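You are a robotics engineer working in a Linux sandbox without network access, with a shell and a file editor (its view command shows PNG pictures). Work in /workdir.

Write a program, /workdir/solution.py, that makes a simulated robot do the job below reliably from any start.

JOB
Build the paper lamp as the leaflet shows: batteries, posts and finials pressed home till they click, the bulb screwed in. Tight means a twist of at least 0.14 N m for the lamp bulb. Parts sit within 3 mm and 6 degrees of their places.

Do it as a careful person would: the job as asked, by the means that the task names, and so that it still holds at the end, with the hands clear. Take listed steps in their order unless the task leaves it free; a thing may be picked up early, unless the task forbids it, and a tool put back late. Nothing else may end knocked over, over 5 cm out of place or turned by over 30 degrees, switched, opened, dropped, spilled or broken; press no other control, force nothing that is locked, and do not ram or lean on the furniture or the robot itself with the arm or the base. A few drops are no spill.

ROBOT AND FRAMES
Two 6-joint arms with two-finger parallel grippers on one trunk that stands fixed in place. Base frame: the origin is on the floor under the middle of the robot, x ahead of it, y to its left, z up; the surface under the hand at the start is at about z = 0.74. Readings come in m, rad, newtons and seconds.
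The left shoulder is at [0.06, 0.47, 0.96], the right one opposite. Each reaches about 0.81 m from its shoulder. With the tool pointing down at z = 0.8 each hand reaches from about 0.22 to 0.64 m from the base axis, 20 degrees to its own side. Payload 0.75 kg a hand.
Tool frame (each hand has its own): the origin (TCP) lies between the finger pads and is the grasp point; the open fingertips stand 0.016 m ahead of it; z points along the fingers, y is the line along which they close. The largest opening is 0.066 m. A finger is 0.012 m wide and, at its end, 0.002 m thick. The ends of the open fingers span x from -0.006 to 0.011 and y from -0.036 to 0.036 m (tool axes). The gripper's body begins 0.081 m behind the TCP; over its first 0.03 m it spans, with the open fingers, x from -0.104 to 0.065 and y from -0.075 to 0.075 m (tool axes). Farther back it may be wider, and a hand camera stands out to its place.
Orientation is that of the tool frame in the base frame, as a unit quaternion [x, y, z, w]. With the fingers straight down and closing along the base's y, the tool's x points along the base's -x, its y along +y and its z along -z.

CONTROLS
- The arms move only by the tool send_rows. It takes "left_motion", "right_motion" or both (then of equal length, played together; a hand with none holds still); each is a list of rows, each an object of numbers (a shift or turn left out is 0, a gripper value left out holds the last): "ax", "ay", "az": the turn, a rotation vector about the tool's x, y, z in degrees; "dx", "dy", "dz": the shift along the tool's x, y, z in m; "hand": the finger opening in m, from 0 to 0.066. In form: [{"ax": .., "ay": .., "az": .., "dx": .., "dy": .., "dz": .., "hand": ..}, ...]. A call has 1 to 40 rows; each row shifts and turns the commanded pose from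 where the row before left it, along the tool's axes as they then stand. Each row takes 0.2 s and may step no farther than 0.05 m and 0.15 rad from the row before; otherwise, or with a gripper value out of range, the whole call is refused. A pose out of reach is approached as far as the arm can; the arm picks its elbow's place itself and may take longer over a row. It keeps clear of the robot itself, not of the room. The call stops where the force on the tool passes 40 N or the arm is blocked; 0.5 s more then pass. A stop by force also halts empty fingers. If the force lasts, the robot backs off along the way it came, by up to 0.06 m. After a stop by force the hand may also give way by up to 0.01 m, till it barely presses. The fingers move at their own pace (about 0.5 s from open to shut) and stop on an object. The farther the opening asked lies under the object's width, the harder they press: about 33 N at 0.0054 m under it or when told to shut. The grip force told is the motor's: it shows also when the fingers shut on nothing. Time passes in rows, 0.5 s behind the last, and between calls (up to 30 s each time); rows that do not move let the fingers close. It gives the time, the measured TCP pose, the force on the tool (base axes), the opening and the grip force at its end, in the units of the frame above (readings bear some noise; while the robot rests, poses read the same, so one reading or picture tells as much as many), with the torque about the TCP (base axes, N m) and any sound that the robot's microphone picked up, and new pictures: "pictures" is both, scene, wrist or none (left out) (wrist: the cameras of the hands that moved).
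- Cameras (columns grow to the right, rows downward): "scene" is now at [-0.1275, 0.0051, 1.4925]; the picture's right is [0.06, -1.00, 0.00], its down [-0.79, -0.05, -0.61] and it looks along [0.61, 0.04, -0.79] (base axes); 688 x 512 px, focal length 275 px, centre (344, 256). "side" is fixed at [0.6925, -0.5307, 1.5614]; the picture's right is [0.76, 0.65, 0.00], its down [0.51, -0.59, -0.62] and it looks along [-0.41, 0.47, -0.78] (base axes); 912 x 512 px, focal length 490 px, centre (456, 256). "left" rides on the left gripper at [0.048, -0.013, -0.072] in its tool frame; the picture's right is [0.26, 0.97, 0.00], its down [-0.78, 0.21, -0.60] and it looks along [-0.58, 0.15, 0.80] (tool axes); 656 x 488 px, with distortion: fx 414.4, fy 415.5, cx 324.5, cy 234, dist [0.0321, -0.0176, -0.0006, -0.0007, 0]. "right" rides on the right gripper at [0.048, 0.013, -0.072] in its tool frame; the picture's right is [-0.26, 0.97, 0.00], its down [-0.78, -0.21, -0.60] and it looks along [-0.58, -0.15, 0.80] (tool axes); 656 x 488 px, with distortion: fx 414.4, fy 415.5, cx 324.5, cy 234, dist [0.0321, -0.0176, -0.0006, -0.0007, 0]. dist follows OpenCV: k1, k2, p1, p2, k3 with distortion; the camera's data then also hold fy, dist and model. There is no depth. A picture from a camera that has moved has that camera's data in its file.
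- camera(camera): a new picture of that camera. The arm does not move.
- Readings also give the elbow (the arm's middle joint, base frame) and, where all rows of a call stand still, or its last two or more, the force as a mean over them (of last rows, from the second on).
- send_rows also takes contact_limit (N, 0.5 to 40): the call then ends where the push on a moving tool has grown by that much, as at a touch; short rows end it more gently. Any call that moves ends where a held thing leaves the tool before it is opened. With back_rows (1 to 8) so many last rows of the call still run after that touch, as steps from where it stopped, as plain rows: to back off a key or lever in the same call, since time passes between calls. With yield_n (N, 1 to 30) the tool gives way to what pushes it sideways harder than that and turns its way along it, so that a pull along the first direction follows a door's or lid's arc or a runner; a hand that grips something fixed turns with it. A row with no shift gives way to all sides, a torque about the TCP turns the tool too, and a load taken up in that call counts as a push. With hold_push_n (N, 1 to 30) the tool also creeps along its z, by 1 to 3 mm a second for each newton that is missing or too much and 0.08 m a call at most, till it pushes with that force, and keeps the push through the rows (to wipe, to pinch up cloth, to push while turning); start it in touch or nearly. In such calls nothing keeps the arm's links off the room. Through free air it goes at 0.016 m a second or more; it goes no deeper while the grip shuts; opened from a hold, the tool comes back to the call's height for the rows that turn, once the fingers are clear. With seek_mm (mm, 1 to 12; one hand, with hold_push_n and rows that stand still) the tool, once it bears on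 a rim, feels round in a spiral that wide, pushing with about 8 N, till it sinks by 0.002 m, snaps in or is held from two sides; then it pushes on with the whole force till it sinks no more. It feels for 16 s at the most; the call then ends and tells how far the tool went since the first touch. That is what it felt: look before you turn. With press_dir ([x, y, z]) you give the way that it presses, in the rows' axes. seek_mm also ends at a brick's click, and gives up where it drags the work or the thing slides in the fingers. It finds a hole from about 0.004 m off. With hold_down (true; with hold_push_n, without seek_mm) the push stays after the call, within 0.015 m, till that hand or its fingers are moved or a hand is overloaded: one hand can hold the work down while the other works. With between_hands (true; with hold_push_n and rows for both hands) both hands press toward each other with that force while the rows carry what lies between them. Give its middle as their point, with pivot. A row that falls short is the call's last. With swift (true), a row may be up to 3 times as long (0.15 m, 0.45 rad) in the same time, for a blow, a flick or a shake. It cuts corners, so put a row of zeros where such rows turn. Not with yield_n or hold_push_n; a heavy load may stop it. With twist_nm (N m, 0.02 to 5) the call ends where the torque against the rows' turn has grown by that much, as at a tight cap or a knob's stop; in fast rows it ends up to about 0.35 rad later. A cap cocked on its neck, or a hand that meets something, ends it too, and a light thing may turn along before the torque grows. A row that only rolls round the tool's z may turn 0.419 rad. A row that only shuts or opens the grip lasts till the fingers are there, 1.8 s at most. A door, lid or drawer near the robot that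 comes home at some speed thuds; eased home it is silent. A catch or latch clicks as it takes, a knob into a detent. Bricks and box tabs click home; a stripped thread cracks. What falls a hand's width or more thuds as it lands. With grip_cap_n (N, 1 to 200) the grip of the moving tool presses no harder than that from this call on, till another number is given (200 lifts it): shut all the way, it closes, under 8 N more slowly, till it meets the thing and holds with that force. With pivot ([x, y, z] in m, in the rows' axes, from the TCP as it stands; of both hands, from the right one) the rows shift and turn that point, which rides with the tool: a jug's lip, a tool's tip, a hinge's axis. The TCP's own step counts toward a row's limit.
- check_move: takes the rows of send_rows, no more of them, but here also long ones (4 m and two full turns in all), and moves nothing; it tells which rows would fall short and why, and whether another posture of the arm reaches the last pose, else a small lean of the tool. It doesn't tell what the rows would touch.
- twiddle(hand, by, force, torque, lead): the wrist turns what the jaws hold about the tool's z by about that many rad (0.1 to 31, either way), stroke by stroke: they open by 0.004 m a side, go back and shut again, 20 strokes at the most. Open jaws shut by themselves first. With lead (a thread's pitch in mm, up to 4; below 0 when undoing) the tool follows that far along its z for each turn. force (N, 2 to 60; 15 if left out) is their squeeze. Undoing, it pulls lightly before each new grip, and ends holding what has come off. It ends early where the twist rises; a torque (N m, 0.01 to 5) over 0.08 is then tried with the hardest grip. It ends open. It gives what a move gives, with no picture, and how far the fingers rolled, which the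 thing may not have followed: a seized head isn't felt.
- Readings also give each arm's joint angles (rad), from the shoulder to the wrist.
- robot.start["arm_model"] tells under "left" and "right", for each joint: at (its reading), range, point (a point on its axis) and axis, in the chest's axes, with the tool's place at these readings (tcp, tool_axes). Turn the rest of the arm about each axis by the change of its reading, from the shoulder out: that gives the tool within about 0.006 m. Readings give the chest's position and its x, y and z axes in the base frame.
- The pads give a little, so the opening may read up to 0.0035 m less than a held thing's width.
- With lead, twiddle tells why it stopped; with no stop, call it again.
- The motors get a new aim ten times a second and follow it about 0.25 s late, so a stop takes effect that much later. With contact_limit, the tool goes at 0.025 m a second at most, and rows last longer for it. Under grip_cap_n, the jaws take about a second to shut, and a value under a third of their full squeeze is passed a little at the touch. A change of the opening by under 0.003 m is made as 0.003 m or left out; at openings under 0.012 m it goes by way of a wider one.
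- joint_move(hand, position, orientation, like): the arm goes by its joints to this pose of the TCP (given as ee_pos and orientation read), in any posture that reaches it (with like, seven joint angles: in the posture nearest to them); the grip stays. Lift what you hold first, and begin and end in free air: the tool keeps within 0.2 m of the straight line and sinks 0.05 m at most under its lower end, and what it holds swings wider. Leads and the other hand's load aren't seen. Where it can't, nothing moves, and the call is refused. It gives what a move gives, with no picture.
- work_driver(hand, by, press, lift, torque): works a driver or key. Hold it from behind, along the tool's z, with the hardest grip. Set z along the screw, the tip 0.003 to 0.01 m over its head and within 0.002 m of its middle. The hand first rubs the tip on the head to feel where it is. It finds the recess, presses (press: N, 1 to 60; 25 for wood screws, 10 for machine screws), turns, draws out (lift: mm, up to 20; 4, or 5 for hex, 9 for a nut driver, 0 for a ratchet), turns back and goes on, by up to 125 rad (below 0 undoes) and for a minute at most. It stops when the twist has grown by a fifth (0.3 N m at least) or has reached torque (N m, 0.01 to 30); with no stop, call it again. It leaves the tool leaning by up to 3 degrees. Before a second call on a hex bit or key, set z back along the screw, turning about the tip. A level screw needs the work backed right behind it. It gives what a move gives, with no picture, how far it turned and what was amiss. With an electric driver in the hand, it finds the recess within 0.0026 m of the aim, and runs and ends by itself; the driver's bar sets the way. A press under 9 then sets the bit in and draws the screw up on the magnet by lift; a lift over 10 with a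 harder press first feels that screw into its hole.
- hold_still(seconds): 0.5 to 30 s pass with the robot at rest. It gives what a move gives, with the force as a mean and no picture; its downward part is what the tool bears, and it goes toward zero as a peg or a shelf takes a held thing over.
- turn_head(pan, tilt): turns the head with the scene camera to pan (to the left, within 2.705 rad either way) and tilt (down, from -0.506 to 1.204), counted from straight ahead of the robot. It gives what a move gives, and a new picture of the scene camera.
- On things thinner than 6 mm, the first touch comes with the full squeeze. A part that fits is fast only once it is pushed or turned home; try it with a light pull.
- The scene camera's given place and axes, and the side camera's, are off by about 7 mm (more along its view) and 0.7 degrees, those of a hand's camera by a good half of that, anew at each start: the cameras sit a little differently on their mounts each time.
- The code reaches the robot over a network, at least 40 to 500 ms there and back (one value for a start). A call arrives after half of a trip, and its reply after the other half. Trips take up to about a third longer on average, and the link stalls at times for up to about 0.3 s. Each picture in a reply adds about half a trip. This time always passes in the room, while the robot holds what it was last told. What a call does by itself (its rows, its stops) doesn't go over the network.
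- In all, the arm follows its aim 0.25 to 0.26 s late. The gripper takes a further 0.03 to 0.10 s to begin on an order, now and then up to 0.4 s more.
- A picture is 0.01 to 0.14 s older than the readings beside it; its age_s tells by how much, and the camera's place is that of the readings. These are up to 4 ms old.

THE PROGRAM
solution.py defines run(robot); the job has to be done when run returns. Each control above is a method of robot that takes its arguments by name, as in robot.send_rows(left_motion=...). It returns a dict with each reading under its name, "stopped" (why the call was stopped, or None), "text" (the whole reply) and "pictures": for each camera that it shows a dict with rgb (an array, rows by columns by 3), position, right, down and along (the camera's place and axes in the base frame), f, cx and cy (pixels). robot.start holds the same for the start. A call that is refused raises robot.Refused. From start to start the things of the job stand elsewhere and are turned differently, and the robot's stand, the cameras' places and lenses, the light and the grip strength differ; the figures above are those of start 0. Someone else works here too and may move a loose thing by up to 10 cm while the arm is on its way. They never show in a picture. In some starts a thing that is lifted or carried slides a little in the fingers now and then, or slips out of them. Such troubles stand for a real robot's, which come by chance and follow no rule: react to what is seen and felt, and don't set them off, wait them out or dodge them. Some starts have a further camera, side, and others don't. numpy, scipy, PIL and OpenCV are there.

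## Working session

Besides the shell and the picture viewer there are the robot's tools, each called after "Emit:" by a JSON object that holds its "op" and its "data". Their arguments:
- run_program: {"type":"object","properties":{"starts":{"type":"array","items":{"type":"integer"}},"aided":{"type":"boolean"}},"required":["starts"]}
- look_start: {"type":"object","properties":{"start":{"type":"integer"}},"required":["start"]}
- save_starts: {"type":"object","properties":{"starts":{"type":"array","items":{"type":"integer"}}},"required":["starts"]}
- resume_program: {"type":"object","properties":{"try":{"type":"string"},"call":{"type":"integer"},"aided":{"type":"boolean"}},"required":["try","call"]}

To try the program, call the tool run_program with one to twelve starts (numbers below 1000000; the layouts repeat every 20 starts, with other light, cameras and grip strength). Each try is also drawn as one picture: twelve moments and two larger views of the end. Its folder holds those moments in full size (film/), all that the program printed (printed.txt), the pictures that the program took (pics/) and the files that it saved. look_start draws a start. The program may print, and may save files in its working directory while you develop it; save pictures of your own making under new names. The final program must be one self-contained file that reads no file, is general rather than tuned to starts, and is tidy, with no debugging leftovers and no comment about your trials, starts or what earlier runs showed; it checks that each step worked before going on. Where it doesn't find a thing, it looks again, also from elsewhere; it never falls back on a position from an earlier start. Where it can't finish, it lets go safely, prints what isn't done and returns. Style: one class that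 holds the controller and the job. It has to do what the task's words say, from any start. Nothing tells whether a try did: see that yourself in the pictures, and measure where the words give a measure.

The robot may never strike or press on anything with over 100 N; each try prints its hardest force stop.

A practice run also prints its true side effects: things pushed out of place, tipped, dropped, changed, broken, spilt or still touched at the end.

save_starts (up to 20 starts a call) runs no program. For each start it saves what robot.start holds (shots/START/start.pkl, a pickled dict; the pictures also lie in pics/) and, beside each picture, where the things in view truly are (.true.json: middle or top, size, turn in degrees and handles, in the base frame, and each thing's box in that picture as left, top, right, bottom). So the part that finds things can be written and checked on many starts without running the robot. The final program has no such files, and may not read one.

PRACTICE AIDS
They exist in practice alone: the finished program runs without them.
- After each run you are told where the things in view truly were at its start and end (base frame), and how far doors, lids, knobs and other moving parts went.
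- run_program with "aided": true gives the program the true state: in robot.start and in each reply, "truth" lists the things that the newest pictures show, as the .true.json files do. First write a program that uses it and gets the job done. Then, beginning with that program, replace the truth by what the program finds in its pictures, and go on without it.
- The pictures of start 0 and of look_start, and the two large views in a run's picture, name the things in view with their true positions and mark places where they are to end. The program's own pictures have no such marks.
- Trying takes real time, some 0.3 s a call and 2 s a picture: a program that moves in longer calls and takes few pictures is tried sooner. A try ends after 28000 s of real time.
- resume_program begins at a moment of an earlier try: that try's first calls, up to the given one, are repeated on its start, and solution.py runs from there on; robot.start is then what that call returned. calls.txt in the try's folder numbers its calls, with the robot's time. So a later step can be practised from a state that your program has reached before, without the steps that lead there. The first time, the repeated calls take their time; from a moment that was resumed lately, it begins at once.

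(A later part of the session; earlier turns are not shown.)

Emit:
{"op": "run_program", "data": {"starts": [208,209,211,218,212,214,217,203,206,210,216]}}

```text
start 208: the program ran to its end; ended at 1777 s after 1006 calls; force stops 0; side effects: none; picture: runs/022_start208/film.png
truly, at the start (base frame, m): paper panel middle [0.33, -0.148, 0.816], turned 0.0 degrees; paper panel middle [0.33, -0.208, 0.816], turned 0.0 degrees; paper panel middle [0.33, -0.268, 0.816], turned 0.0 degrees; paper panel middle [0.33, -0.328, 0.816], turned 0.0 degrees; top frame middle [0.49, 0.22, 0.767], turned -90.0 degrees; lamp roof middle [0.5, -0.19, 0.771], turned -90.0 degrees; lamp battery middle [0.307, -0.007, 0.756], turned 5.0 degrees; lamp battery middle [0.466, -0.108, 0.756], turned 79.0 degrees; lamp bulb middle [0.358, -0.101, 0.765], turned -24.0 degrees; corner post middle [0.335, 0.15, 0.837], turned -90.0 degrees; brass finial middle [0.419, -0.29, 0.759], turned -3.0 degrees; corner post middle [0.335, 0.215, 0.837], turned -90.0 degrees; brass finial middle [0.574, -0.139, 0.759], turned -106.0 degrees; corner post middle [0.335, 0.28, 0.837], turned -90.0 degrees; brass finial middle [0.495, -0.316, 0.759], turned -69.0 degrees; corner post middle [0.335, 0.345, 0.837], turned -90.0 degrees
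truly, at the end (base frame, m): paper panel middle [0.543, -0.015, 0.846], turned 73.0 degrees; paper panel middle [0.429, 0.02, 0.846], turned -107.0 degrees; paper panel middle [0.47, -0.054, 0.846], turned 164.0 degrees; paper panel middle [0.503, 0.061, 0.846], turned -17.0 degrees; top frame middle [0.485, 0.003, 0.92], turned -107.0 degrees; lamp roof middle [0.485, 0.002, 0.941], turned -16.0 degrees; lamp battery middle [0.528, 0.009, 0.784], turned -111.0 degrees; lamp battery middle [0.518, -0.025, 0.784], turned 161.0 degrees; lamp bulb middle [0.487, 0.003, 0.814], turned -40.0 degrees; corner post middle [0.526, -0.072, 0.85], turned -107.0 degrees; brass finial middle [0.412, -0.037, 0.937], turned 58.0 degrees; corner post middle [0.447, 0.078, 0.85], turned 73.0 degrees; brass finial middle [0.447, 0.078, 0.937], turned -107.0 degrees; corner post middle [0.412, -0.037, 0.85], turned 73.0 degrees; brass finial middle [0.561, 0.043, 0.937], turned -87.0 degrees; corner post middle [0.561, 0.043, 0.85], turned 73.0 degrees
Setback: the battery slipped out of the jaws.
Setback: the battery is not where it was.
Setback: the right arm was stopped.
Setback: no finial is within reach.
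The lamp is built.

start 209: the program ran to its end; ended at 1583 s after 988 calls; force stops 0; side effects: none; picture: runs/022_start209/film.png
truly, at the start (base frame, m): paper panel middle [0.33, -0.148, 0.816], turned 0.0 degrees; paper panel middle [0.33, -0.208, 0.816], turned 0.0 degrees; paper panel middle [0.33, -0.268, 0.816], turned 0.0 degrees; paper panel middle [0.33, -0.328, 0.816], turned 0.0 degrees; top frame middle [0.49, 0.22, 0.767], turned -90.0 degrees; lamp roof middle [0.464, -0.208, 0.771], turned 98.0 degrees; lamp battery middle [0.285, -0.04, 0.756], turned 60.0 degrees; lamp battery middle [0.382, -0.041, 0.756], turned 4.0 degrees; lamp bulb middle [0.347, -0.12, 0.765], turned -78.0 degrees; corner post middle [0.335, 0.15, 0.837], turned -90.0 degrees; brass finial middle [0.475, -0.317, 0.759], turned 11.0 degrees; corner post middle [0.335, 0.215, 0.837], turned -90.0 degrees; brass finial middle [0.582, -0.294, 0.759], turned 131.0 degrees; corner post middle [0.335, 0.28, 0.837], turned -90.0 degrees; brass finial middle [0.422, -0.343, 0.759], turned 117.0 degrees; corner post middle [0.335, 0.345, 0.837], turned -90.0 degrees
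truly, at the end (base frame, m): paper panel middle [0.474, 0.062, 0.846], turned 15.0 degrees; paper panel middle [0.547, 0.02, 0.846], turned -76.0 degrees; paper panel middle [0.431, -0.01, 0.846], turned -76.0 degrees; paper panel middle [0.504, -0.053, 0.846], turned -166.0 degrees; top frame middle [0.489, 0.005, 0.92], turned -76.0 degrees; lamp roof middle [0.488, 0.005, 0.941], turned -166.0 degrees; lamp battery middle [0.522, 0.031, 0.784], turned -76.0 degrees; lamp battery middle [0.531, -0.003, 0.784], turned 28.0 degrees; lamp bulb middle [0.489, 0.005, 0.814], turned 15.0 degrees; corner post middle [0.562, -0.039, 0.85], turned -165.0 degrees; brass finial middle [0.562, -0.039, 0.937], turned 89.0 degrees; corner post middle [0.446, -0.068, 0.85], turned 104.0 degrees; brass finial middle [0.416, 0.048, 0.937], turned 115.0 degrees; corner post middle [0.416, 0.048, 0.85], turned -166.0 degrees; brass finial middle [0.533, 0.078, 0.937], turned 73.0 degrees; corner post middle [0.533, 0.078, 0.85], turned 15.0 degrees
Setback: the right arm was stopped.
Setback: the panel is not where it was.
Setback: the finial lies another way round than it seemed.
The lamp is built.

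start 211: the program ran to its end; ended at 2042 s after 1027 calls; force stops 0; side effects: none; picture: runs/022_start211/film.png
truly, at the start (base frame, m): paper panel middle [0.33, -0.148, 0.816], turned 0.0 degrees; paper panel middle [0.33, -0.208, 0.816], turned 0.0 degrees; paper panel middle [0.33, -0.268, 0.816], turned 0.0 degrees; paper panel middle [0.33, -0.328, 0.816], turned 0.0 degrees; top frame middle [0.49, 0.22, 0.767], turned -90.0 degrees; lamp roof middle [0.495, -0.261, 0.771], turned -93.0 degrees; lamp battery middle [0.306, -0.036, 0.756], turned 14.0 degrees; lamp battery middle [0.308, 0.084, 0.756], turned 7.0 degrees; lamp bulb middle [0.358, -0.102, 0.769], turned 128.0 degrees; corner post middle [0.335, 0.15, 0.837], turned -90.0 degrees; brass finial middle [0.355, -0.243, 0.759], turned 104.0 degrees; corner post middle [0.335, 0.215, 0.837], turned -90.0 degrees; brass finial middle [0.448, -0.351, 0.759], turned -56.0 degrees; corner post middle [0.335, 0.28, 0.837], turned -90.0 degrees; brass finial middle [0.408, -0.189, 0.759], turned 29.0 degrees; corner post middle [0.335, 0.345, 0.837], turned -90.0 degrees
truly, at the end (base frame, m): paper panel middle [0.47, 0.061, 0.846], turned 15.0 degrees; paper panel middle [0.543, 0.02, 0.846], turned -74.0 degrees; paper panel middle [0.428, -0.013, 0.846], turned -74.0 degrees; paper panel middle [0.503, -0.054, 0.846], turned -164.0 degrees; top frame middle [0.485, 0.004, 0.92], turned -74.0 degrees; lamp roof middle [0.484, 0.004, 0.941], turned 16.0 degrees; lamp battery middle [0.528, -0.004, 0.784], turned -117.0 degrees; lamp battery middle [0.518, 0.031, 0.784], turned 64.0 degrees; lamp bulb middle [0.486, 0.003, 0.814], turned 6.0 degrees; corner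 post middle [0.56, -0.038, 0.85], turned -163.0 degrees; brass finial middle [0.56, -0.038, 0.937], turned -135.0 degrees; corner post middle [0.412, 0.044, 0.85], turned -164.0 degrees; brass finial middle [0.527, 0.077, 0.937], turned -87.0 degrees; corner post middle [0.445, -0.071, 0.85], turned 16.0 degrees; brass finial middle [0.445, -0.071, 0.937], turned -59.0 degrees; corner post middle [0.527, 0.077, 0.85], turned 17.0 degrees
Setback: the battery is not where it was.
Setback: the battery does not go down.
The lamp is built.

start 218: the program ran to its end; ended at 1667 s after 1180 calls; force stops 0; side effects: none; picture: runs/022_start218/film.png
truly, at the start (base frame, m): paper panel middle [0.33, -0.148, 0.816], turned 0.0 degrees; paper panel middle [0.33, -0.208, 0.816], turned 0.0 degrees; paper panel middle [0.33, -0.268, 0.816], turned 0.0 degrees; paper panel middle [0.33, -0.328, 0.816], turned 0.0 degrees; top frame middle [0.49, 0.22, 0.767], turned -90.0 degrees; lamp roof middle [0.5, -0.19, 0.771], turned -90.0 degrees; lamp battery middle [0.285, -0.031, 0.756], turned 59.0 degrees; lamp battery middle [0.3, 0.109, 0.756], turned -87.0 degrees; lamp bulb middle [0.355, 0.092, 0.765], turned 115.0 degrees; corner post middle [0.335, 0.15, 0.837], turned -90.0 degrees; brass finial middle [0.405, -0.303, 0.759], turned -70.0 degrees; corner post middle [0.335, 0.215, 0.837], turned -90.0 degrees; brass finial middle [0.542, -0.267, 0.759], turned 123.0 degrees; corner post middle [0.335, 0.28, 0.837], turned -90.0 degrees; brass finial middle [0.5, -0.28, 0.759], turned 137.0 degrees; corner post middle [0.335, 0.345, 0.837], turned -90.0 degrees
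truly, at the end (base frame, m): paper panel middle [0.46, 0.057, 0.846], turned 14.0 degrees; paper panel middle [0.533, 0.014, 0.846], turned -75.0 degrees; paper panel middle [0.418, -0.016, 0.846], turned -76.0 degrees; paper panel middle [0.49, -0.06, 0.846], turned -165.0 degrees; top frame middle [0.475, -0.001, 0.92], turned -75.0 degrees; lamp roof middle [0.474, -0.002, 0.941], turned -75.0 degrees; lamp battery middle [0.517, -0.009, 0.784], turned -152.0 degrees; lamp battery middle [0.508, 0.026, 0.784], turned 152.0 degrees; lamp bulb middle [0.475, -0.001, 0.814], turned 95.0 degrees; corner post middle [0.548, -0.044, 0.85], turned -167.0 degrees; brass finial middle [0.402, 0.042, 0.937], turned 32.0 degrees; corner post middle [0.402, 0.042, 0.85], turned -166.0 degrees; brass finial middle [0.432, -0.074, 0.937], turned 95.0 degrees; corner post middle [0.432, -0.074, 0.85], turned 15.0 degrees; brass finial middle [0.548, -0.044, 0.937], turned -149.0 degrees; corner post middle [0.518, 0.072, 0.85], turned 14.0 degrees
Setback: the bulb does not go in.
Setback: the bulb does not go in.
Setback: the finial is not where it was.
The lamp is built.

start 212: the program ran to its end; ended at 1543 s after 970 calls; force stops 3, the hardest at 40 N; side effects: none; picture: runs/022_start212/film.png
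truly, at the start (base frame, m): paper panel middle [0.38, -0.148, 0.816], turned 0.0 degrees; paper panel middle [0.38, -0.208, 0.816], turned 0.0 degrees; paper panel middle [0.38, -0.268, 0.816], turned 0.0 degrees; paper panel middle [0.38, -0.328, 0.816], turned 0.0 degrees; top frame middle [0.54, 0.22, 0.767], turned -90.0 degrees; lamp roof middle [0.512, -0.212, 0.771], turned -87.0 degrees; lamp battery middle [0.369, -0.017, 0.756], turned -60.0 degrees; lamp battery middle [0.481, -0.105, 0.756], turned 62.0 degrees; lamp bulb middle [0.423, -0.028, 0.765], turned 55.0 degrees; corner post middle [0.385, 0.15, 0.837], turned -90.0 degrees; brass finial middle [0.484, -0.323, 0.759], turned -92.0 degrees; corner post middle [0.385, 0.215, 0.837], turned -90.0 degrees; brass finial middle [0.592, -0.384, 0.759], turned -166.0 degrees; corner post middle [0.385, 0.28, 0.837], turned -90.0 degrees; brass finial middle [0.4, -0.185, 0.759], turned 176.0 degrees; corner post middle [0.385, 0.345, 0.837], turned -90.0 degrees
truly, at the end (base frame, m): paper panel middle [0.512, 0.064, 0.846], turned 26.0 degrees; paper panel middle [0.564, -0.044, 0.846], turned 26.0 degrees; paper panel middle [0.592, 0.036, 0.846], turned -64.0 degrees; paper panel middle [0.484, -0.016, 0.846], turned -64.0 degrees; top frame middle [0.539, 0.009, 0.92], turned -64.0 degrees; lamp roof middle [0.538, 0.01, 0.941], turned -64.0 degrees; lamp battery middle [0.565, 0.043, 0.784], turned -135.0 degrees; lamp battery middle [0.58, 0.01, 0.784], turned -140.0 degrees; lamp bulb middle [0.538, 0.01, 0.814], turned 118.0 degrees; corner post middle [0.618, -0.018, 0.85], turned -154.0 degrees; brass finial middle [0.566, 0.09, 0.937], turned 115.0 degrees; corner post middle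 [0.51, -0.07, 0.85], turned 115.0 degrees; brass finial middle [0.618, -0.018, 0.937], turned -111.0 degrees; corner post middle [0.458, 0.038, 0.85], turned -155.0 degrees; brass finial middle [0.51, -0.07, 0.937], turned -85.0 degrees; corner post middle [0.566, 0.09, 0.85], turned 26.0 degrees
Setback: the bulb is not where it was.
Setback: the finial slipped out of the jaws.
The lamp is built.

start 214: the program ran to its end; ended at 1956 s after 1213 calls; force stops 0; side effects: none; picture: runs/022_start214/film.png
truly, at the start (base frame, m): paper panel middle [0.38, -0.098, 0.816], turned 0.0 degrees; paper panel middle [0.38, -0.158, 0.816], turned 0.0 degrees; paper panel middle [0.38, -0.218, 0.816], turned 0.0 degrees; paper panel middle [0.38, -0.278, 0.816], turned 0.0 degrees; top frame middle [0.54, 0.27, 0.767], turned -90.0 degrees; lamp roof middle [0.577, -0.216, 0.771], turned 81.0 degrees; lamp battery middle [0.346, 0.149, 0.756], turned -56.0 degrees; lamp battery middle [0.412, 0.047, 0.756], turned -62.0 degrees; lamp bulb middle [0.35, -0.012, 0.765], turned 141.0 degrees; corner post middle [0.385, 0.2, 0.837], turned -90.0 degrees; brass finial middle [0.463, -0.266, 0.759], turned 112.0 degrees; corner post middle [0.385, 0.265, 0.837], turned -90.0 degrees; brass finial middle [0.48, -0.349, 0.759], turned 38.0 degrees; corner post middle [0.385, 0.33, 0.837], turned -90.0 degrees; brass finial middle [0.476, -0.192, 0.759], turned -17.0 degrees; corner post middle [0.385, 0.395, 0.837], turned -90.0 degrees
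truly, at the end (base frame, m): paper panel middle [0.589, 0.076, 0.846], turned -70.0 degrees; paper panel middle [0.554, -0.001, 0.846], turned 20.0 degrees; paper panel middle [0.477, 0.035, 0.846], turned -70.0 degrees; paper panel middle [0.514, 0.112, 0.846], turned 20.0 degrees; top frame middle [0.533, 0.056, 0.92], turned -70.0 degrees; lamp roof middle [0.533, 0.055, 0.941], turned 110.0 degrees; lamp battery middle [0.563, 0.085, 0.785], turned 98.0 degrees; lamp battery middle [0.576, 0.051, 0.784], turned 99.0 degrees; lamp bulb middle [0.534, 0.055, 0.814], turned 168.0 degrees; corner post middle [0.498, -0.022, 0.85], turned 111.0 degrees; brass finial middle [0.457, 0.091, 0.937], turned 29.0 degrees; corner post middle [0.457, 0.091, 0.85], turned -161.0 degrees; brass finial middle [0.611, 0.019, 0.937], turned -76.0 degrees; corner post middle [0.569, 0.132, 0.85], turned 20.0 degrees; brass finial middle [0.569, 0.132, 0.937], turned -13.0 degrees; corner post middle [0.611, 0.019, 0.85], turned 20.0 degrees
Setback: the right arm fell short.
Setback: the right arm fell short.
Setback: the finial lies another way round than it seemed.
Setback: the finial lies another way round than it seemed.
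Setback: the finial does not go in.
Setback: the finial does not go in.
Setback: the finial lies another way round than it seemed.
The lamp is built.

start 217: the program ran to its end; ended at 2032 s after 1038 calls; force stops 1, the hardest at 40 N; side effects: none; picture: runs/022_start217/film.png
truly, at the start (base frame, m): paper panel middle [0.43, -0.148, 0.816], turned 0.0 degrees; paper panel middle [0.43, -0.208, 0.816], turned 0.0 degrees; paper panel middle [0.43, -0.268, 0.816], turned 0.0 degrees; paper panel middle [0.43, -0.328, 0.816], turned 0.0 degrees; top frame middle [0.59, 0.22, 0.767], turned -90.0 degrees; lamp roof middle [0.621, -0.152, 0.771], turned -173.0 degrees; lamp battery middle [0.386, -0.029, 0.756], turned 70.0 degrees; lamp battery middle [0.493, -0.054, 0.756], turned -17.0 degrees; lamp bulb middle [0.476, -0.019, 0.765], turned -35.0 degrees; corner post middle [0.435, 0.15, 0.837], turned -90.0 degrees; brass finial middle [0.523, -0.239, 0.759], turned 159.0 degrees; corner post middle [0.435, 0.215, 0.837], turned -90.0 degrees; brass finial middle [0.587, -0.358, 0.759], turned 51.0 degrees; corner post middle [0.435, 0.28, 0.837], turned -90.0 degrees; brass finial middle [0.521, -0.197, 0.759], turned 67.0 degrees; corner post middle [0.435, 0.345, 0.837], turned -90.0 degrees
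truly, at the end (base frame, m): paper panel middle [0.603, 0.04, 0.846], turned 116.0 degrees; paper panel middle [0.523, 0.068, 0.846], turned 26.0 degrees; paper panel middle [0.576, -0.04, 0.846], turned 27.0 degrees; paper panel middle [0.494, -0.013, 0.846], turned -64.0 degrees; top frame middle [0.55, 0.014, 0.92], turned -64.0 degrees; lamp roof middle [0.551, 0.013, 0.941], turned -154.0 degrees; lamp battery middle [0.575, 0.047, 0.784], turned 151.0 degrees; lamp battery middle [0.591, 0.015, 0.784], turned -38.0 degrees; lamp bulb middle [0.549, 0.014, 0.814], turned 95.0 degrees; corner post middle [0.63, -0.013, 0.85], turned -154.0 degrees; brass finial middle [0.469, 0.041, 0.937], turned 110.0 degrees; corner post middle [0.469, 0.041, 0.85], turned -64.0 degrees; brass finial middle [0.576, 0.094, 0.937], turned 61.0 degrees; corner post middle [0.522, -0.067, 0.85], turned -62.0 degrees; brass finial middle [0.522, -0.067, 0.937], turned 126.0 degrees; corner post middle [0.576, 0.094, 0.85], turned -63.0 degrees
Setback: no battery is within reach.
Setback: no battery is within reach.
Setback: the finial lies another way round than it seemed.
The lamp is built.

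start 203: the program ran to its end; ended at 1996 s after 1155 calls; force stops 1, the hardest at 40 N; side effects: none; picture: runs/022_start203/film.png
truly, at the start (base frame, m): paper panel middle [0.38, -0.148, 0.816], turned 0.0 degrees; paper panel middle [0.38, -0.208, 0.816], turned 0.0 degrees; paper panel middle [0.38, -0.268, 0.816], turned 0.0 degrees; paper panel middle [0.38, -0.328, 0.816], turned 0.0 degrees; top frame middle [0.54, 0.22, 0.767], turned -90.0 degrees; lamp roof middle [0.512, -0.181, 0.771], turned 63.0 degrees; lamp battery middle [0.353, -0.049, 0.756], turned -47.0 degrees; lamp battery middle [0.433, -0.054, 0.756], turned 31.0 degrees; lamp bulb middle [0.346, 0.014, 0.765], turned 147.0 degrees; corner post middle [0.385, 0.15, 0.837], turned -90.0 degrees; brass finial middle [0.57, -0.348, 0.759], turned -160.0 degrees; corner post middle [0.385, 0.215, 0.837], turned -90.0 degrees; brass finial middle [0.623, -0.31, 0.759], turned 153.0 degrees; corner post middle [0.385, 0.28, 0.837], turned -90.0 degrees; brass finial middle [0.54, -0.289, 0.759], turned -13.0 degrees; corner post middle [0.385, 0.345, 0.837], turned -90.0 degrees
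truly, at the end (base frame, m): paper panel middle [0.506, 0.071, 0.846], turned 25.0 degrees; paper panel middle [0.477, -0.008, 0.846], turned -65.0 degrees; paper panel middle [0.587, 0.044, 0.846], turned -65.0 degrees; paper panel middle [0.557, -0.037, 0.846], turned -155.0 degrees; top frame middle [0.532, 0.018, 0.92], turned -64.0 degrees; lamp roof middle [0.533, 0.018, 0.941], turned 26.0 degrees; lamp battery middle [0.559, 0.05, 0.784], turned 84.0 degrees; lamp battery middle [0.574, 0.017, 0.784], turned -159.0 degrees; lamp bulb middle [0.532, 0.017, 0.814], turned -70.0 degrees; corner post middle [0.612, -0.011, 0.85], turned -154.0 degrees; brass finial middle [0.612, -0.011, 0.937], turned 177.0 degrees; corner post middle [0.561, 0.097, 0.85], turned 115.0 degrees; brass finial middle [0.452, 0.046, 0.937], turned 127.0 degrees; corner post middle [0.504, -0.063, 0.85], turned 115.0 degrees; brass finial middle [0.561, 0.097, 0.937], turned 43.0 degrees; corner post middle [0.452, 0.046, 0.85], turned -155.0 degrees
Setback: the battery is not where it was.
Setback: the right arm was stopped.
Setback: the finial does not go in.
Setback: the finial does not go in.
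Setback: the finial lies another way round than it seemed.
The lamp is built.

start 206: the program ran to its end; ended at 1512 s after 836 calls; force stops 1, the hardest at 40 N; side effects: none; picture: runs/022_start206/film.png
truly, at the start (base frame, m): paper panel middle [0.33, -0.098, 0.816], turned 0.0 degrees; paper panel middle [0.33, -0.158, 0.816], turned 0.0 degrees; paper panel middle [0.33, -0.218, 0.816], turned 0.0 degrees; paper panel middle [0.33, -0.278, 0.816], turned 0.0 degrees; top frame middle [0.49, 0.27, 0.767], turned -90.0 degrees; lamp roof middle [0.5, -0.14, 0.771], turned -90.0 degrees; lamp battery middle [0.355, 0.134, 0.756], turned 36.0 degrees; lamp battery middle [0.286, -0.052, 0.756], turned -73.0 degrees; lamp bulb middle [0.334, 0.02, 0.765], turned 21.0 degrees; corner post middle [0.335, 0.2, 0.837], turned -90.0 degrees; brass finial middle [0.529, -0.216, 0.759], turned 124.0 degrees; corner post middle [0.335, 0.265, 0.837], turned -90.0 degrees; brass finial middle [0.576, -0.237, 0.759], turned -14.0 degrees; corner post middle [0.335, 0.33, 0.837], turned -90.0 degrees; brass finial middle [0.476, -0.212, 0.759], turned -84.0 degrees; corner post middle [0.335, 0.395, 0.837], turned -90.0 degrees
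truly, at the end (base frame, m): paper panel middle [0.551, 0.056, 0.846], turned -85.0 degrees; paper panel middle [0.496, -0.009, 0.846], turned 5.0 degrees; paper panel middle [0.432, 0.044, 0.846], turned -85.0 degrees; paper panel middle [0.485, 0.11, 0.846], turned 5.0 degrees; top frame middle [0.491, 0.051, 0.92], turned -175.0 degrees; lamp roof middle [0.492, 0.051, 0.941], turned -84.0 degrees; lamp battery middle [0.531, 0.036, 0.784], turned 135.0 degrees; lamp battery middle [0.527, 0.072, 0.784], turned 145.0 degrees; lamp bulb middle [0.491, 0.05, 0.814], turned 106.0 degrees; corner post middle [0.426, 0.104, 0.85], turned 96.0 degrees; brass finial middle [0.426, 0.104, 0.937], turned 114.0 degrees; corner post middle [0.437, -0.015, 0.85], turned 7.0 degrees; brass finial middle [0.437, -0.015, 0.937], turned -10.0 degrees; corner post middle [0.545, 0.115, 0.85], turned 6.0 degrees; brass finial middle [0.556, -0.004, 0.937], turned -123.0 degrees; corner post middle [0.556, -0.004, 0.85], turned 6.0 degrees
The lamp is built.

start 210: the program ran to its end; ended at 1780 s after 1050 calls; force stops 0; side effects: none; picture: runs/022_start210/film.png
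truly, at the start (base frame, m): paper panel middle [0.38, -0.098, 0.816], turned 0.0 degrees; paper panel middle [0.38, -0.158, 0.816], turned 0.0 degrees; paper panel middle [0.38, -0.218, 0.816], turned 0.0 degrees; paper panel middle [0.38, -0.278, 0.816], turned 0.0 degrees; top frame middle [0.54, 0.27, 0.767], turned -90.0 degrees; lamp roof middle [0.532, -0.111, 0.771], turned 158.0 degrees; lamp battery middle [0.373, 0.013, 0.756], turned -73.0 degrees; lamp battery middle [0.41, 0.068, 0.756], turned -21.0 degrees; lamp bulb middle [0.398, -0.041, 0.765], turned 174.0 degrees; corner post middle [0.385, 0.2, 0.837], turned -90.0 degrees; brass finial middle [0.559, -0.223, 0.759], turned -52.0 degrees; corner post middle [0.385, 0.265, 0.837], turned -90.0 degrees; brass finial middle [0.507, -0.33, 0.759], turned -103.0 degrees; corner post middle [0.385, 0.33, 0.837], turned -90.0 degrees; brass finial middle [0.473, -0.209, 0.759], turned 114.0 degrees; corner post middle [0.385, 0.395, 0.837], turned -90.0 degrees
truly, at the end (base frame, m): paper panel middle [0.58, 0.081, 0.846], turned -76.0 degrees; paper panel middle [0.508, 0.124, 0.846], turned -166.0 degrees; paper panel middle [0.538, 0.008, 0.846], turned 14.0 degrees; paper panel middle [0.464, 0.051, 0.846], turned -76.0 degrees; top frame middle [0.523, 0.066, 0.92], turned -76.0 degrees; lamp roof middle [0.523, 0.066, 0.941], turned 104.0 degrees; lamp battery middle [0.564, 0.058, 0.784], turned -170.0 degrees; lamp battery middle [0.555, 0.093, 0.784], turned 140.0 degrees; lamp bulb middle [0.523, 0.066, 0.814], turned 125.0 degrees; corner post middle [0.48, -0.007, 0.85], turned 105.0 degrees; brass finial middle [0.45, 0.109, 0.937], turned 7.0 degrees; corner post middle [0.45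, 0.109, 0.85], turned -166.0 degrees; brass finial middle [0.596, 0.023, 0.937], turned -134.0 degrees; corner post middle [0.566, 0.139, 0.85], turned 15.0 degrees; brass finial middle [0.566, 0.139, 0.937], turned -141.0 degrees; corner post middle [0.596, 0.023, 0.85], turned 15.0 degrees
Setback: the panel is not where it was.
The lamp is built.

start 216: the program ran to its end; ended at 1766 s after 945 calls; force stops 0; side effects: none; picture: runs/022_start216/film.png
truly, at the start (base frame, m): paper panel middle [0.38, -0.098, 0.816], turned 0.0 degrees; paper panel middle [0.38, -0.158, 0.816], turned 0.0 degrees; paper panel middle [0.38, -0.218, 0.816], turned 0.0 degrees; paper panel middle [0.38, -0.278, 0.816], turned 0.0 degrees; top frame middle [0.54, 0.27, 0.767], turned -90.0 degrees; lamp roof middle [0.581, -0.133, 0.771], turned 101.0 degrees; lamp battery middle [0.41, 0.097, 0.756], turned 8.0 degrees; lamp battery middle [0.373, 0.165, 0.756], turned -142.0 degrees; lamp bulb middle [0.346, 0.029, 0.765], turned 130.0 degrees; corner post middle [0.385, 0.2, 0.837], turned -90.0 degrees; brass finial middle [0.461, -0.137, 0.759], turned 69.0 degrees; corner post middle [0.385, 0.265, 0.837], turned -90.0 degrees; brass finial middle [0.42, -0.357, 0.759], turned -97.0 degrees; corner post middle [0.385, 0.33, 0.837], turned -90.0 degrees; brass finial middle [0.506, -0.235, 0.759], turned -63.0 degrees; corner post middle [0.385, 0.395, 0.837], turned -90.0 degrees
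truly, at the end (base frame, m): paper panel middle [0.592, 0.078, 0.846], turned -68.0 degrees; paper panel middle [0.514, 0.11, 0.846], turned 22.0 degrees; paper panel middle [0.558, -0.001, 0.846], turned 22.0 degrees; paper panel middle [0.48, 0.032, 0.846], turned -68.0 degrees; top frame middle [0.536, 0.055, 0.92], turned -68.0 degrees; lamp roof middle [0.537, 0.055, 0.941], turned 112.0 degrees; lamp battery middle [0.565, 0.085, 0.784], turned 179.0 degrees; lamp battery middle [0.578, 0.052, 0.784], turned -102.0 degrees; lamp bulb middle [0.536, 0.054, 0.814], turned 160.0 degrees; corner post middle [0.503, -0.024, 0.85], turned 112.0 degrees; brass finial middle [0.503, -0.024, 0.937], turned 120.0 degrees; corner post middle [0.458, 0.088, 0.85], turned -157.0 degrees; brass finial middle [0.569, 0.133, 0.937], turned 74.0 degrees; corner post middle [0.569, 0.133, 0.85], turned 22.0 degrees; brass finial middle [0.458, 0.088, 0.937], turned -63.0 degrees; corner post middle [0.614, 0.021, 0.85], turned 22.0 degrees
Setback: the battery slipped out of the jaws.
Setback: the panel is not where it was.
Setback: the finial lies another way round than it seemed.
The lamp is built.
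```

```bash
cd /workdir; cp -r src src_v6; for r in runs/022*; do echo "== $r retries $(grep -c RETRY $r/dev.txt) again $(grep -c AGAIN $r/dev.txt) jumps $(grep -c JUMP $r/dev.txt) straighten $(grep -c STRAIGHTEN $r/dev.txt) $(tail -1 $r/dev.txt)"; grep -E "heard" $r/dev.txt | sed 's/.*heard: *//' | cut -c1-30 | sort | uniq -c | tr -s ' \n' ' '; echo; grep -E "stroke|misfit bulb|DONE bulb" $r/dev.txt | awk '/stroke/{printf " %s:%.2f", $4, $5; s=1} /misfit bulb/{if(s){gsub(/[][]/," "); printf "(%s)", $7; s=0}} /DONE/{printf " DONE"} END{print ""}'; done
```

```text
== runs/022_start203 retries 10 again 0 jumps 6 straighten 3 [1155 1996] cpu 327.7 real 4197 MB 220
 10 snap 
 12:0.14(8.6) 12:0.05(7.9) 12:0.08(7.2) 12:0.10(6.5) 12:0.13(5.8) 12:0.14(5.1) 12:0.05(4.4) 12:0.10(3.8) 12:0.07(3.1) 12:0.11(2.4) 12:0.13(1.5) 12:0.13(0.8) 12:0.34(0.6) 8:0.36(0.6) DONE
== runs/022_start206 retries 0 again 0 jumps 1 straighten 2 [836 1511] cpu 223 real 3221 MB 234
 10 snap 
 18:0.03(7.5) 18:0.10(6.5) 18:0.08(5.4) 18:0.10(4.3) 18:0.12(3.2) 18:0.09(2.) 18:0.10(1.) 18:0.40(0.1) 8:0.51(-0.) DONE
== runs/022_start208 retries 0 again 1 jumps 5 straighten 1 [1006 1777] cpu 244.8 real 3885 MB 263
 10 snap 
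 15:0.16(6.8) 15:0.07(6.) 15:0.13(5.2) 15:0.12(4.4) 15:0.11(3.5) 15:0.17(2.6) 15:0.12(1.8) 15:0.11(0.9) 15:0.09(0.) 8:0.09(-0.6) 8:0.38(-0.5) 8:0.36(-0.5) DONE
== runs/022_start209 retries 4 again 1 jumps 5 straighten 2 [988 1583] cpu 223.8 real 3623 MB 292
 10 snap 
 15:0.06(7.3) 15:0.08(6.6) 15:0.09(5.7) 15:0.09(4.8) 15:0.16(4.) 15:0.12(3.2) 15:0.11(2.2) 15:0.07(1.3) 15:0.09(0.5) 8:0.06(-0.1) 8:0.28(-0.1) 8:0.23(-0.1) 8:0.38(-0.1) 8:0.37(-0.2) DONE
== runs/022_start210 retries 0 again 0 jumps 5 straighten 0 [1050 1780] cpu 300 real 3848 MB 281
 10 snap 
 17:0.12(7.7) 17:0.13(6.7) 17:0.16(5.7) 17:0.14(4.7) 17:0.00(3.7) 17:0.10(2.7) 17:0.06(1.7) 17:0.10(0.6) 17:0.48(0.3) 8:0.24(-0.) 8:0.22(0.1) 8:0.23(0.1) 8:0.27(0.) 8:0.30(0.1) 8:0.29(-0.1) 8:0.37(-0.) 8:0.36(-0.1) DONE
== runs/022_start211 retries 2 again 0 jumps 5 straighten 1 [1027 2042] cpu 264.8 real 4339 MB 251
 10 snap 
 15:0.08(7.5) 15:0.06(6.6) 15:0.09(5.7) 15:0.04(4.9) 15:0.10(3.9) 15:0.11(3.) 15:0.03(2.1) 15:0.17(1.3) 15:0.12(0.4) 8:0.11(0.4) 8:0.20(-0.) 8:0.21(0.2) 8:0.21(-0.1) 8:0.12(0.2) 8:0.21(-0.1) 8:0.30(0.9) 8:0.28(1.8) DONE
== runs/022_start212 retries 1 again 0 jumps 6 straighten 3 [970 1543] cpu 260.4 real 3591 MB 239
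 10 snap 
 12:0.09(7.9) 12:0.04(7.3) 12:0.05(6.6) 12:0.05(6.) 12:0.09(5.2) 12:0.06(4.5) 12:0.08(3.8) 12:0.05(3.1) 12:-0.06(2.3) 12:0.05(1.6) 12:0.09(1.) 12:0.19(0.4) 8:0.43(0.1) 8:0.40(0.1) DONE
== runs/022_start214 retries 12 again 0 jumps 8 straighten 1 [1213 1956] cpu 347.5 real 4368 MB 224
 10 snap 
 15:0.19(7.7) 15:0.12(6.8) 15:0.11(5.8) 15:0.06(4.9) 15:0.09(4.1) 15:0.10(3.2) 15:0.10(2.2) 15:0.18(1.3) 15:0.11(0.4) 8:-0.01(0.2) 8:0.40(-0.) 8:0.33(0.1) DONE
== runs/022_start216 retries 2 again 0 jumps 3 straighten 0 [945 1766] cpu 295.3 real 3696 MB 209
 10 snap 
 14:0.13(7.6) 14:0.10(6.7) 14:0.12(5.9) 14:0.05(5.) 14:0.09(4.2) 14:0.07(3.4) 14:0.07(2.5) 14:0.13(1.7) 14:0.05(0.8) 14:0.11(-0.) 8:0.50(-0.1) 8:0.49(-0.1) DONE
== runs/022_start217 retries 1 again 0 jumps 5 straighten 5 [1038 2032] cpu 282 real 4232 MB 296
 10 snap 
 12:0.10(7.8) 12:0.13(7.) 12:0.04(6.3) 12:0.05(5.7) 12:0.05(5.) 12:0.08(4.3) 12:0.08(3.6) 12:0.13(2.9) 12:0.11(2.2) 12:0.10(1.5) 12:0.10(0.8) 12:0.24(-0.1) 8:0.36(-0.1) DONE
== runs/022_start218 retries 10 again 0 jumps 6 straighten 6 [1180 1667] cpu 286.8 real 3824 MB 251
 10 snap 
 13:0.10(8.5) 13:0.05(7.7) 13:0.10(6.9) 13:0.12(6.1) 13:0.03(5.4) 13:-0.02(4.5) 13:0.07(3.8) 13:0.07(3.1) 13:0.05(2.3) 13:0.05(1.5) 13:0.16(0.9) 13:0.61(0.7) 8:0.39(0.7) DONE
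```

View /workdir/runs/022_start214/film.png

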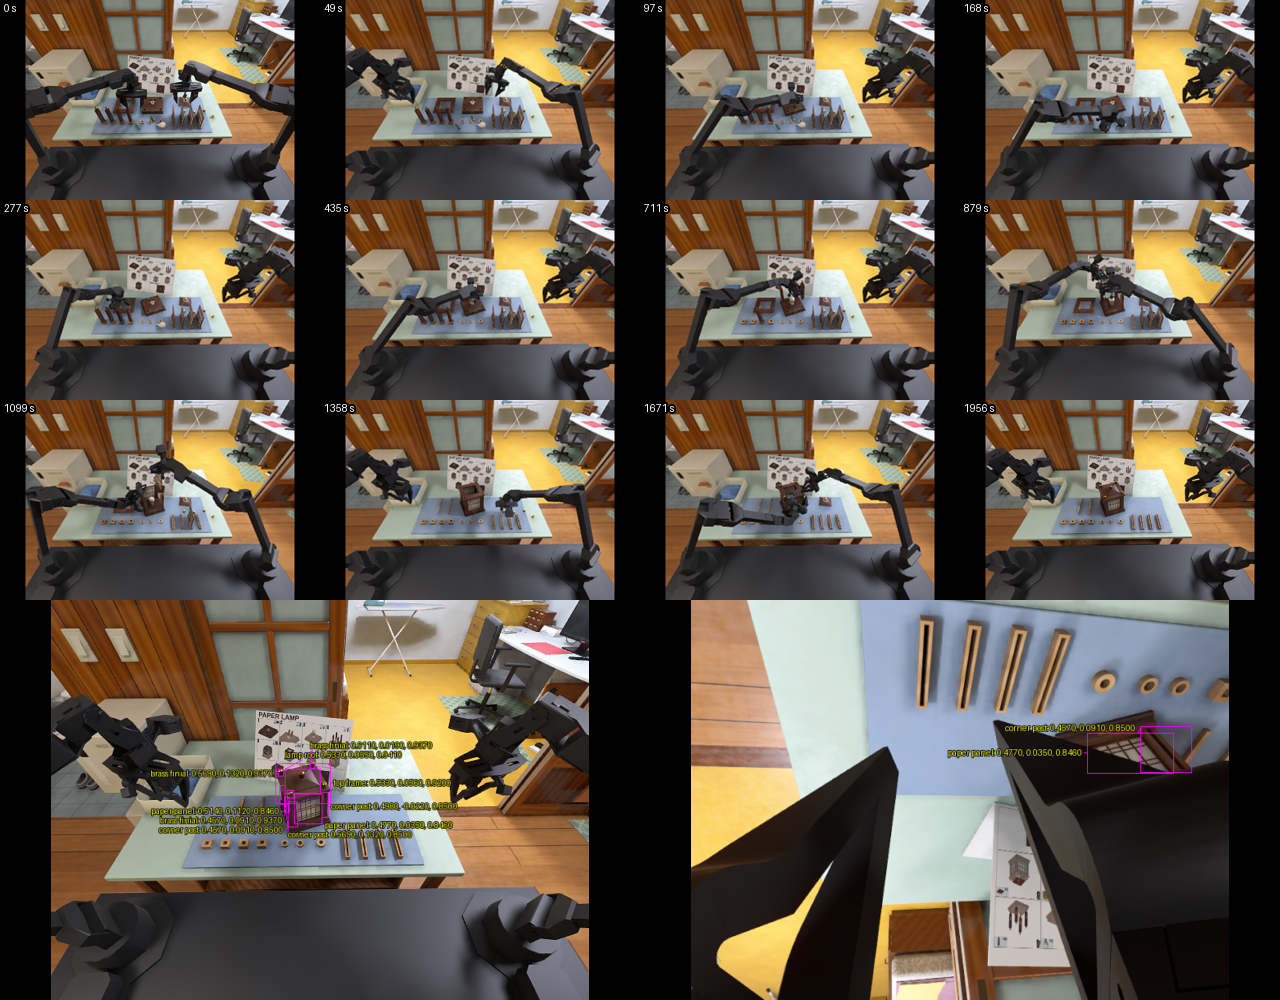

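```bash
cd /workdir && for k in 211 210 209; do echo == $k; grep -E "stroke|closed" runs/022_start$k/dev.txt | grep -A1 stroke | grep -v '^--' | tail -22 | cut -c1-170; done
```

```text
== 211
[326 704] stroke 15 0.0341 [-26.2, 18.0, 8.4] [-0.06 -0.38  0.16] 0.0384 q2 0.5735 base [-0.0032  0.0007] 0.2786
[332 714] closed 0.0384
[333 720] stroke 15 0.1689 [-26.5, 18.5, 10.4] [ 0.04 -0.29  0.27] 0.0384 q2 0.5923 base [-0.0035  0.0008] 0.2821
[340 731] closed 0.0386
[341 736] stroke 15 0.1211 [-27.5, 18.6, 9.8] [-0.02 -0.24  0.21] 0.0386 q2 0.5623 base [-0.0035  0.0008] 0.2823
[348 748] closed 0.0386
[349 752] stroke 8 0.1127 [-18.5, 16.7, 11.0] [-0.04 -0.32  0.2 ] 0.0386 q2 0.9414 base [-0.0033  0.0009] 0.2821
[356 763] closed 0.0386
[357 766] stroke 8 0.1984 [-11.9, 8.3, 10.5] [ 0.06 -0.01  0.23] 0.0386 q2 0.9354 base [-0.0034  0.0012] 0.2813
[363 775] closed 0.0386
[364 779] stroke 8 0.2062 [-14.6, 12.1, 8.2] [-0.12 -0.29  0.28] 0.0384 q2 0.9277 base [-0.0037  0.0018] 0.2856
[370 788] closed 0.0384
[371 791] stroke 8 0.2148 [-15.5, 15.0, 8.3] [-0.44 -0.04  0.17] 0.0386 q2 0.9327 base [-0.0037  0.0017] 0.2847
[377 800] closed 0.0384
[378 804] stroke 8 0.1237 [-10.8, 9.8, 9.2] [ 0.03 -0.15  0.18] 0.0384 q2 0.9295 base [-0.0036  0.0017] 0.2849
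[384 813] closed 0.0384
[385 817] stroke 8 0.2128 [-15.1, 12.7, 8.2] [-0.12 -0.34  0.3 ] 0.0384 q2 0.9372 base [-0.0037  0.0017] 0.2833
[391 825] closed 0.0384
[392 829] stroke 8 0.2965 [-11.4, 8.4, 8.5] [ 0.02 -0.12  0.36] 0.0384 q2 0.9323 base [-0.0036  0.0017] 0.2836
[398 838] closed 0.0384
[399 842] stroke 8 0.2828 [-13.5, 9.8, 7.6] [-0.07 -0.31  0.38] 0.0384 q2 0.9415 base [-0.0038  0.0018] 0.2805
[414 873] closed 0.0191
== 210
[279 496] stroke 17 0.05737 [-23.7, 11.7, 6.2] [-0.26 -0.44  0.22] 0.0384 q2 0.5189 base [-0.014  0.012] 0.2722
[286 505] closed 0.0386
[287 511] stroke 17 0.0986 [-25.7, 12.5, 6.8] [-0.24 -0.4   0.25] 0.0386 q2 0.5686 base [-0.0147  0.0126] 0.2731
[293 520] closed 0.0386
[294 525] stroke 17 0.4775 [-24.2, 12.0, 5.8] [-0.23 -0.28  0.63] 0.0386 q2 0.5527 base [-0.0141  0.0126] 0.2715
[301 535] closed 0.0386
[302 538] stroke 8 0.2354 [9.8, -10.7, -1.3] [0.38 0.11 0.32] 0.0386 q2 0.9151 base [-0.014   0.0128] 0.2706
[310 548] closed 0.0386
[311 552] stroke 8 0.2217 [12.7, -12.6, -1.1] [0.41 0.13 0.31] 0.0384 q2 0.9219 base [-0.0142  0.0127] 0.2706
[317 559] closed 0.0386
[318 563] stroke 8 0.2322 [14.0, -13.8, -2.1] [0.4  0.18 0.31] 0.0386 q2 0.9207 base [-0.0142  0.0127] 0.27
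[324 571] closed 0.0386
[325 574] stroke 8 0.2712 [13.5, -13.8, -1.8] [0.4  0.23 0.34] 0.0386 q2 0.9283 base [-0.0142  0.0128] 0.2696
[331 582] closed 0.0386
[332 586] stroke 8 0.3018 [14.2, -14.7, -1.7] [0.35 0.19 0.37] 0.0386 q2 0.9199 base [-0.014   0.0125] 0.2698
[339 594] closed 0.0386
[340 598] stroke 8 0.2892 [13.5, -13.1, -1.4] [0.41 0.19 0.37] 0.0386 q2 0.9277 base [-0.0142  0.0126] 0.2689
[346 605] closed 0.0384
[347 609] stroke 8 0.3697 [13.8, -14.4, -1.4] [0.5  0.14 0.49] 0.0384 q2 0.9274 base [-0.0141  0.0127] 0.2684
[353 616] closed 0.0384
[354 620] stroke 8 0.3601 [14.5, -14.8, -2.6] [0.43 0.15 0.46] 0.0384 q2 0.935 base [-0.0147  0.0131] 0.2624
[368 646] closed 0.0191
== 209
[257 434] stroke 15 0.09484 [-23.6, 17.3, 10.8] [ 0.09 -0.15  0.14] 0.0387 q2 0.5729 base [-0.0011  0.0028] 0.2651
[263 442] closed 0.0386
[264 447] stroke 15 0.16 [-23.1, 16.4, 10.2] [ 0.02 -0.21  0.24] 0.0386 q2 0.5789 base [-0.0016  0.0038] 0.2642
[270 456] closed 0.0386
[271 460] stroke 15 0.115 [-23.9, 16.7, 10.3] [-0.12 -0.31  0.24] 0.0386 q2 0.5986 base [-0.0014  0.004 ] 0.2639
[277 469] closed 0.0386
[278 474] stroke 15 0.1137 [-23.5, 16.9, 10.0] [-0.2  -0.35  0.26] 0.0386 q2 0.586 base [-0.0013  0.004 ] 0.2628
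[284 482] closed 0.0386
[285 487] stroke 15 0.07345 [-24.1, 17.4, 10.6] [-0.17 -0.31  0.2 ] 0.0386 q2 0.6032 base [-0.0013  0.004 ] 0.263
[293 498] closed 0.0386
[294 502] stroke 15 0.08888 [-20.0, 13.8, 8.6] [-0.21 -0.37  0.24] 0.0386 q2 0.5767 base [-0.0013  0.0042] 0.2612
[302 513] closed 0.0384
[303 517] stroke 8 0.06306 [-11.4, 8.7, 9.8] [ 0.06 -0.55  0.23] 0.0384 q2 0.9619 base [-0.001   0.0038] 0.2579
[309 524] closed 0.0386
[310 527] stroke 8 0.2758 [-8.7, 6.8, 11.0] [0.12 0.09 0.3 ] 0.0386 q2 0.9635 base [-0.0008  0.0028] 0.2586
[316 534] closed 0.0386
[317 538] stroke 8 0.2299 [1.3, -1.7, 11.1] [0.23 0.38 0.19] 0.0386 q2 0.9637 base [-0.0007  0.0029] 0.2574
[323 545] closed 0.0386
[324 548] stroke 8 0.3782 [-13.2, 10.4, 8.0] [-0.13 -0.36  0.49] 0.0386 q2 0.9621 base [-0.0007  0.0028] 0.2567
[330 555] closed 0.0386
[331 559] stroke 8 0.3733 [-11.2, 8.8, 8.9] [-0.1  -0.28  0.47] 0.0386 q2 0.9604 base [-0.0007  0.003 ] 0.2555
[346 586] closed 0.019
```

```bash
cd /workdir && for r in runs/022*; do echo "== $r"; grep -E "SETBACK|RETRY|AGAIN" $r/dev.txt | sed 's/SETBACK//' | tr '\n' ' ' | cut -c1-900; echo; done
```

```text
== runs/022_start203
[68 138]  the battery is not where it was [865 1558]  the right arm was stopped [974 1746] RETRY [983 1754] RETRY [995 1765] RETRY [1004 1774] RETRY [1013 1783] RETRY [1016 1786]  the finial does not go in [1028 1801] RETRY [1037 1810] RETRY [1049 1822] RETRY [1058 1830] RETRY [1067 1840] RETRY [1070 1842]  the finial does not go in [1083 1871]  the finial lies another way round than it seemed 

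== runs/022_start206

== runs/022_start208
[74 144]  the battery slipped out of the jaws [82 167]  the battery is not where it was [828 1501]  the right arm was stopped [900 1604]  no finial is within reach [948 1671] AGAIN finial 1 

== runs/022_start209
[121 205]  the right arm was stopped [606 1003] AGAIN panel 1 [612 1023]  the panel is not where it was [863 1422]  the finial lies another way round than it seemed [931 1524] RETRY [943 1534] RETRY [955 1545] RETRY [964 1554] RETRY 

== runs/022_start210
[523 906]  the panel is not where it was 

== runs/022_start211
[68 153]  the battery is not where it was [176 382] RETRY [179 386]  the battery does not go down [543 1119] RETRY 

== runs/022_start212
[188 299]  the bulb is not where it was [359 577] RETRY [864 1379]  the finial slipped out of the jaws 

== runs/022_start214
[476 780] RETRY [880 1480]  the right arm fell short [881 1480]  the right arm fell short [913 1544] RETRY [942 1578]  the finial lies another way round than it seemed [980 1639]  the finial lies another way round than it seemed [1007 1675] RETRY [1023 1689] RETRY [1036 1700] RETRY [1045 1708] RETRY [1057 1718] RETRY [1060 1720]  the finial does not go in [1075 1736] RETRY [1084 1744] RETRY [1093 1751] RETRY [1102 1759] RETRY [1111 1766] RETRY [1114 1768]  the finial does not go in [1128 1808]  the finial lies another way round than it seemed 

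== runs/022_start216
[134 268]  the battery slipped out of the jaws [380 757] RETRY [392 769] RETRY [494 954]  the panel is not where it was [876 1649]  the finial lies another way round than it seemed 

== runs/022_start217
[102 193]  no battery is within reach [102 193]  no battery is within reach [254 508] RETRY [971 1909]  the finial lies another way round than it seemed 

== runs/022_start218
[219 346] RETRY [235 359] RETRY [251 371] RETRY [267 383] RETRY [280 394] RETRY [283 395]  the bulb does not go in [299 410] RETRY [315 422] RETRY [327 430] RETRY [343 442] RETRY [352 449] RETRY [355 451]  the bulb does not go in [1064 1504]  the finial is not where it was 
```

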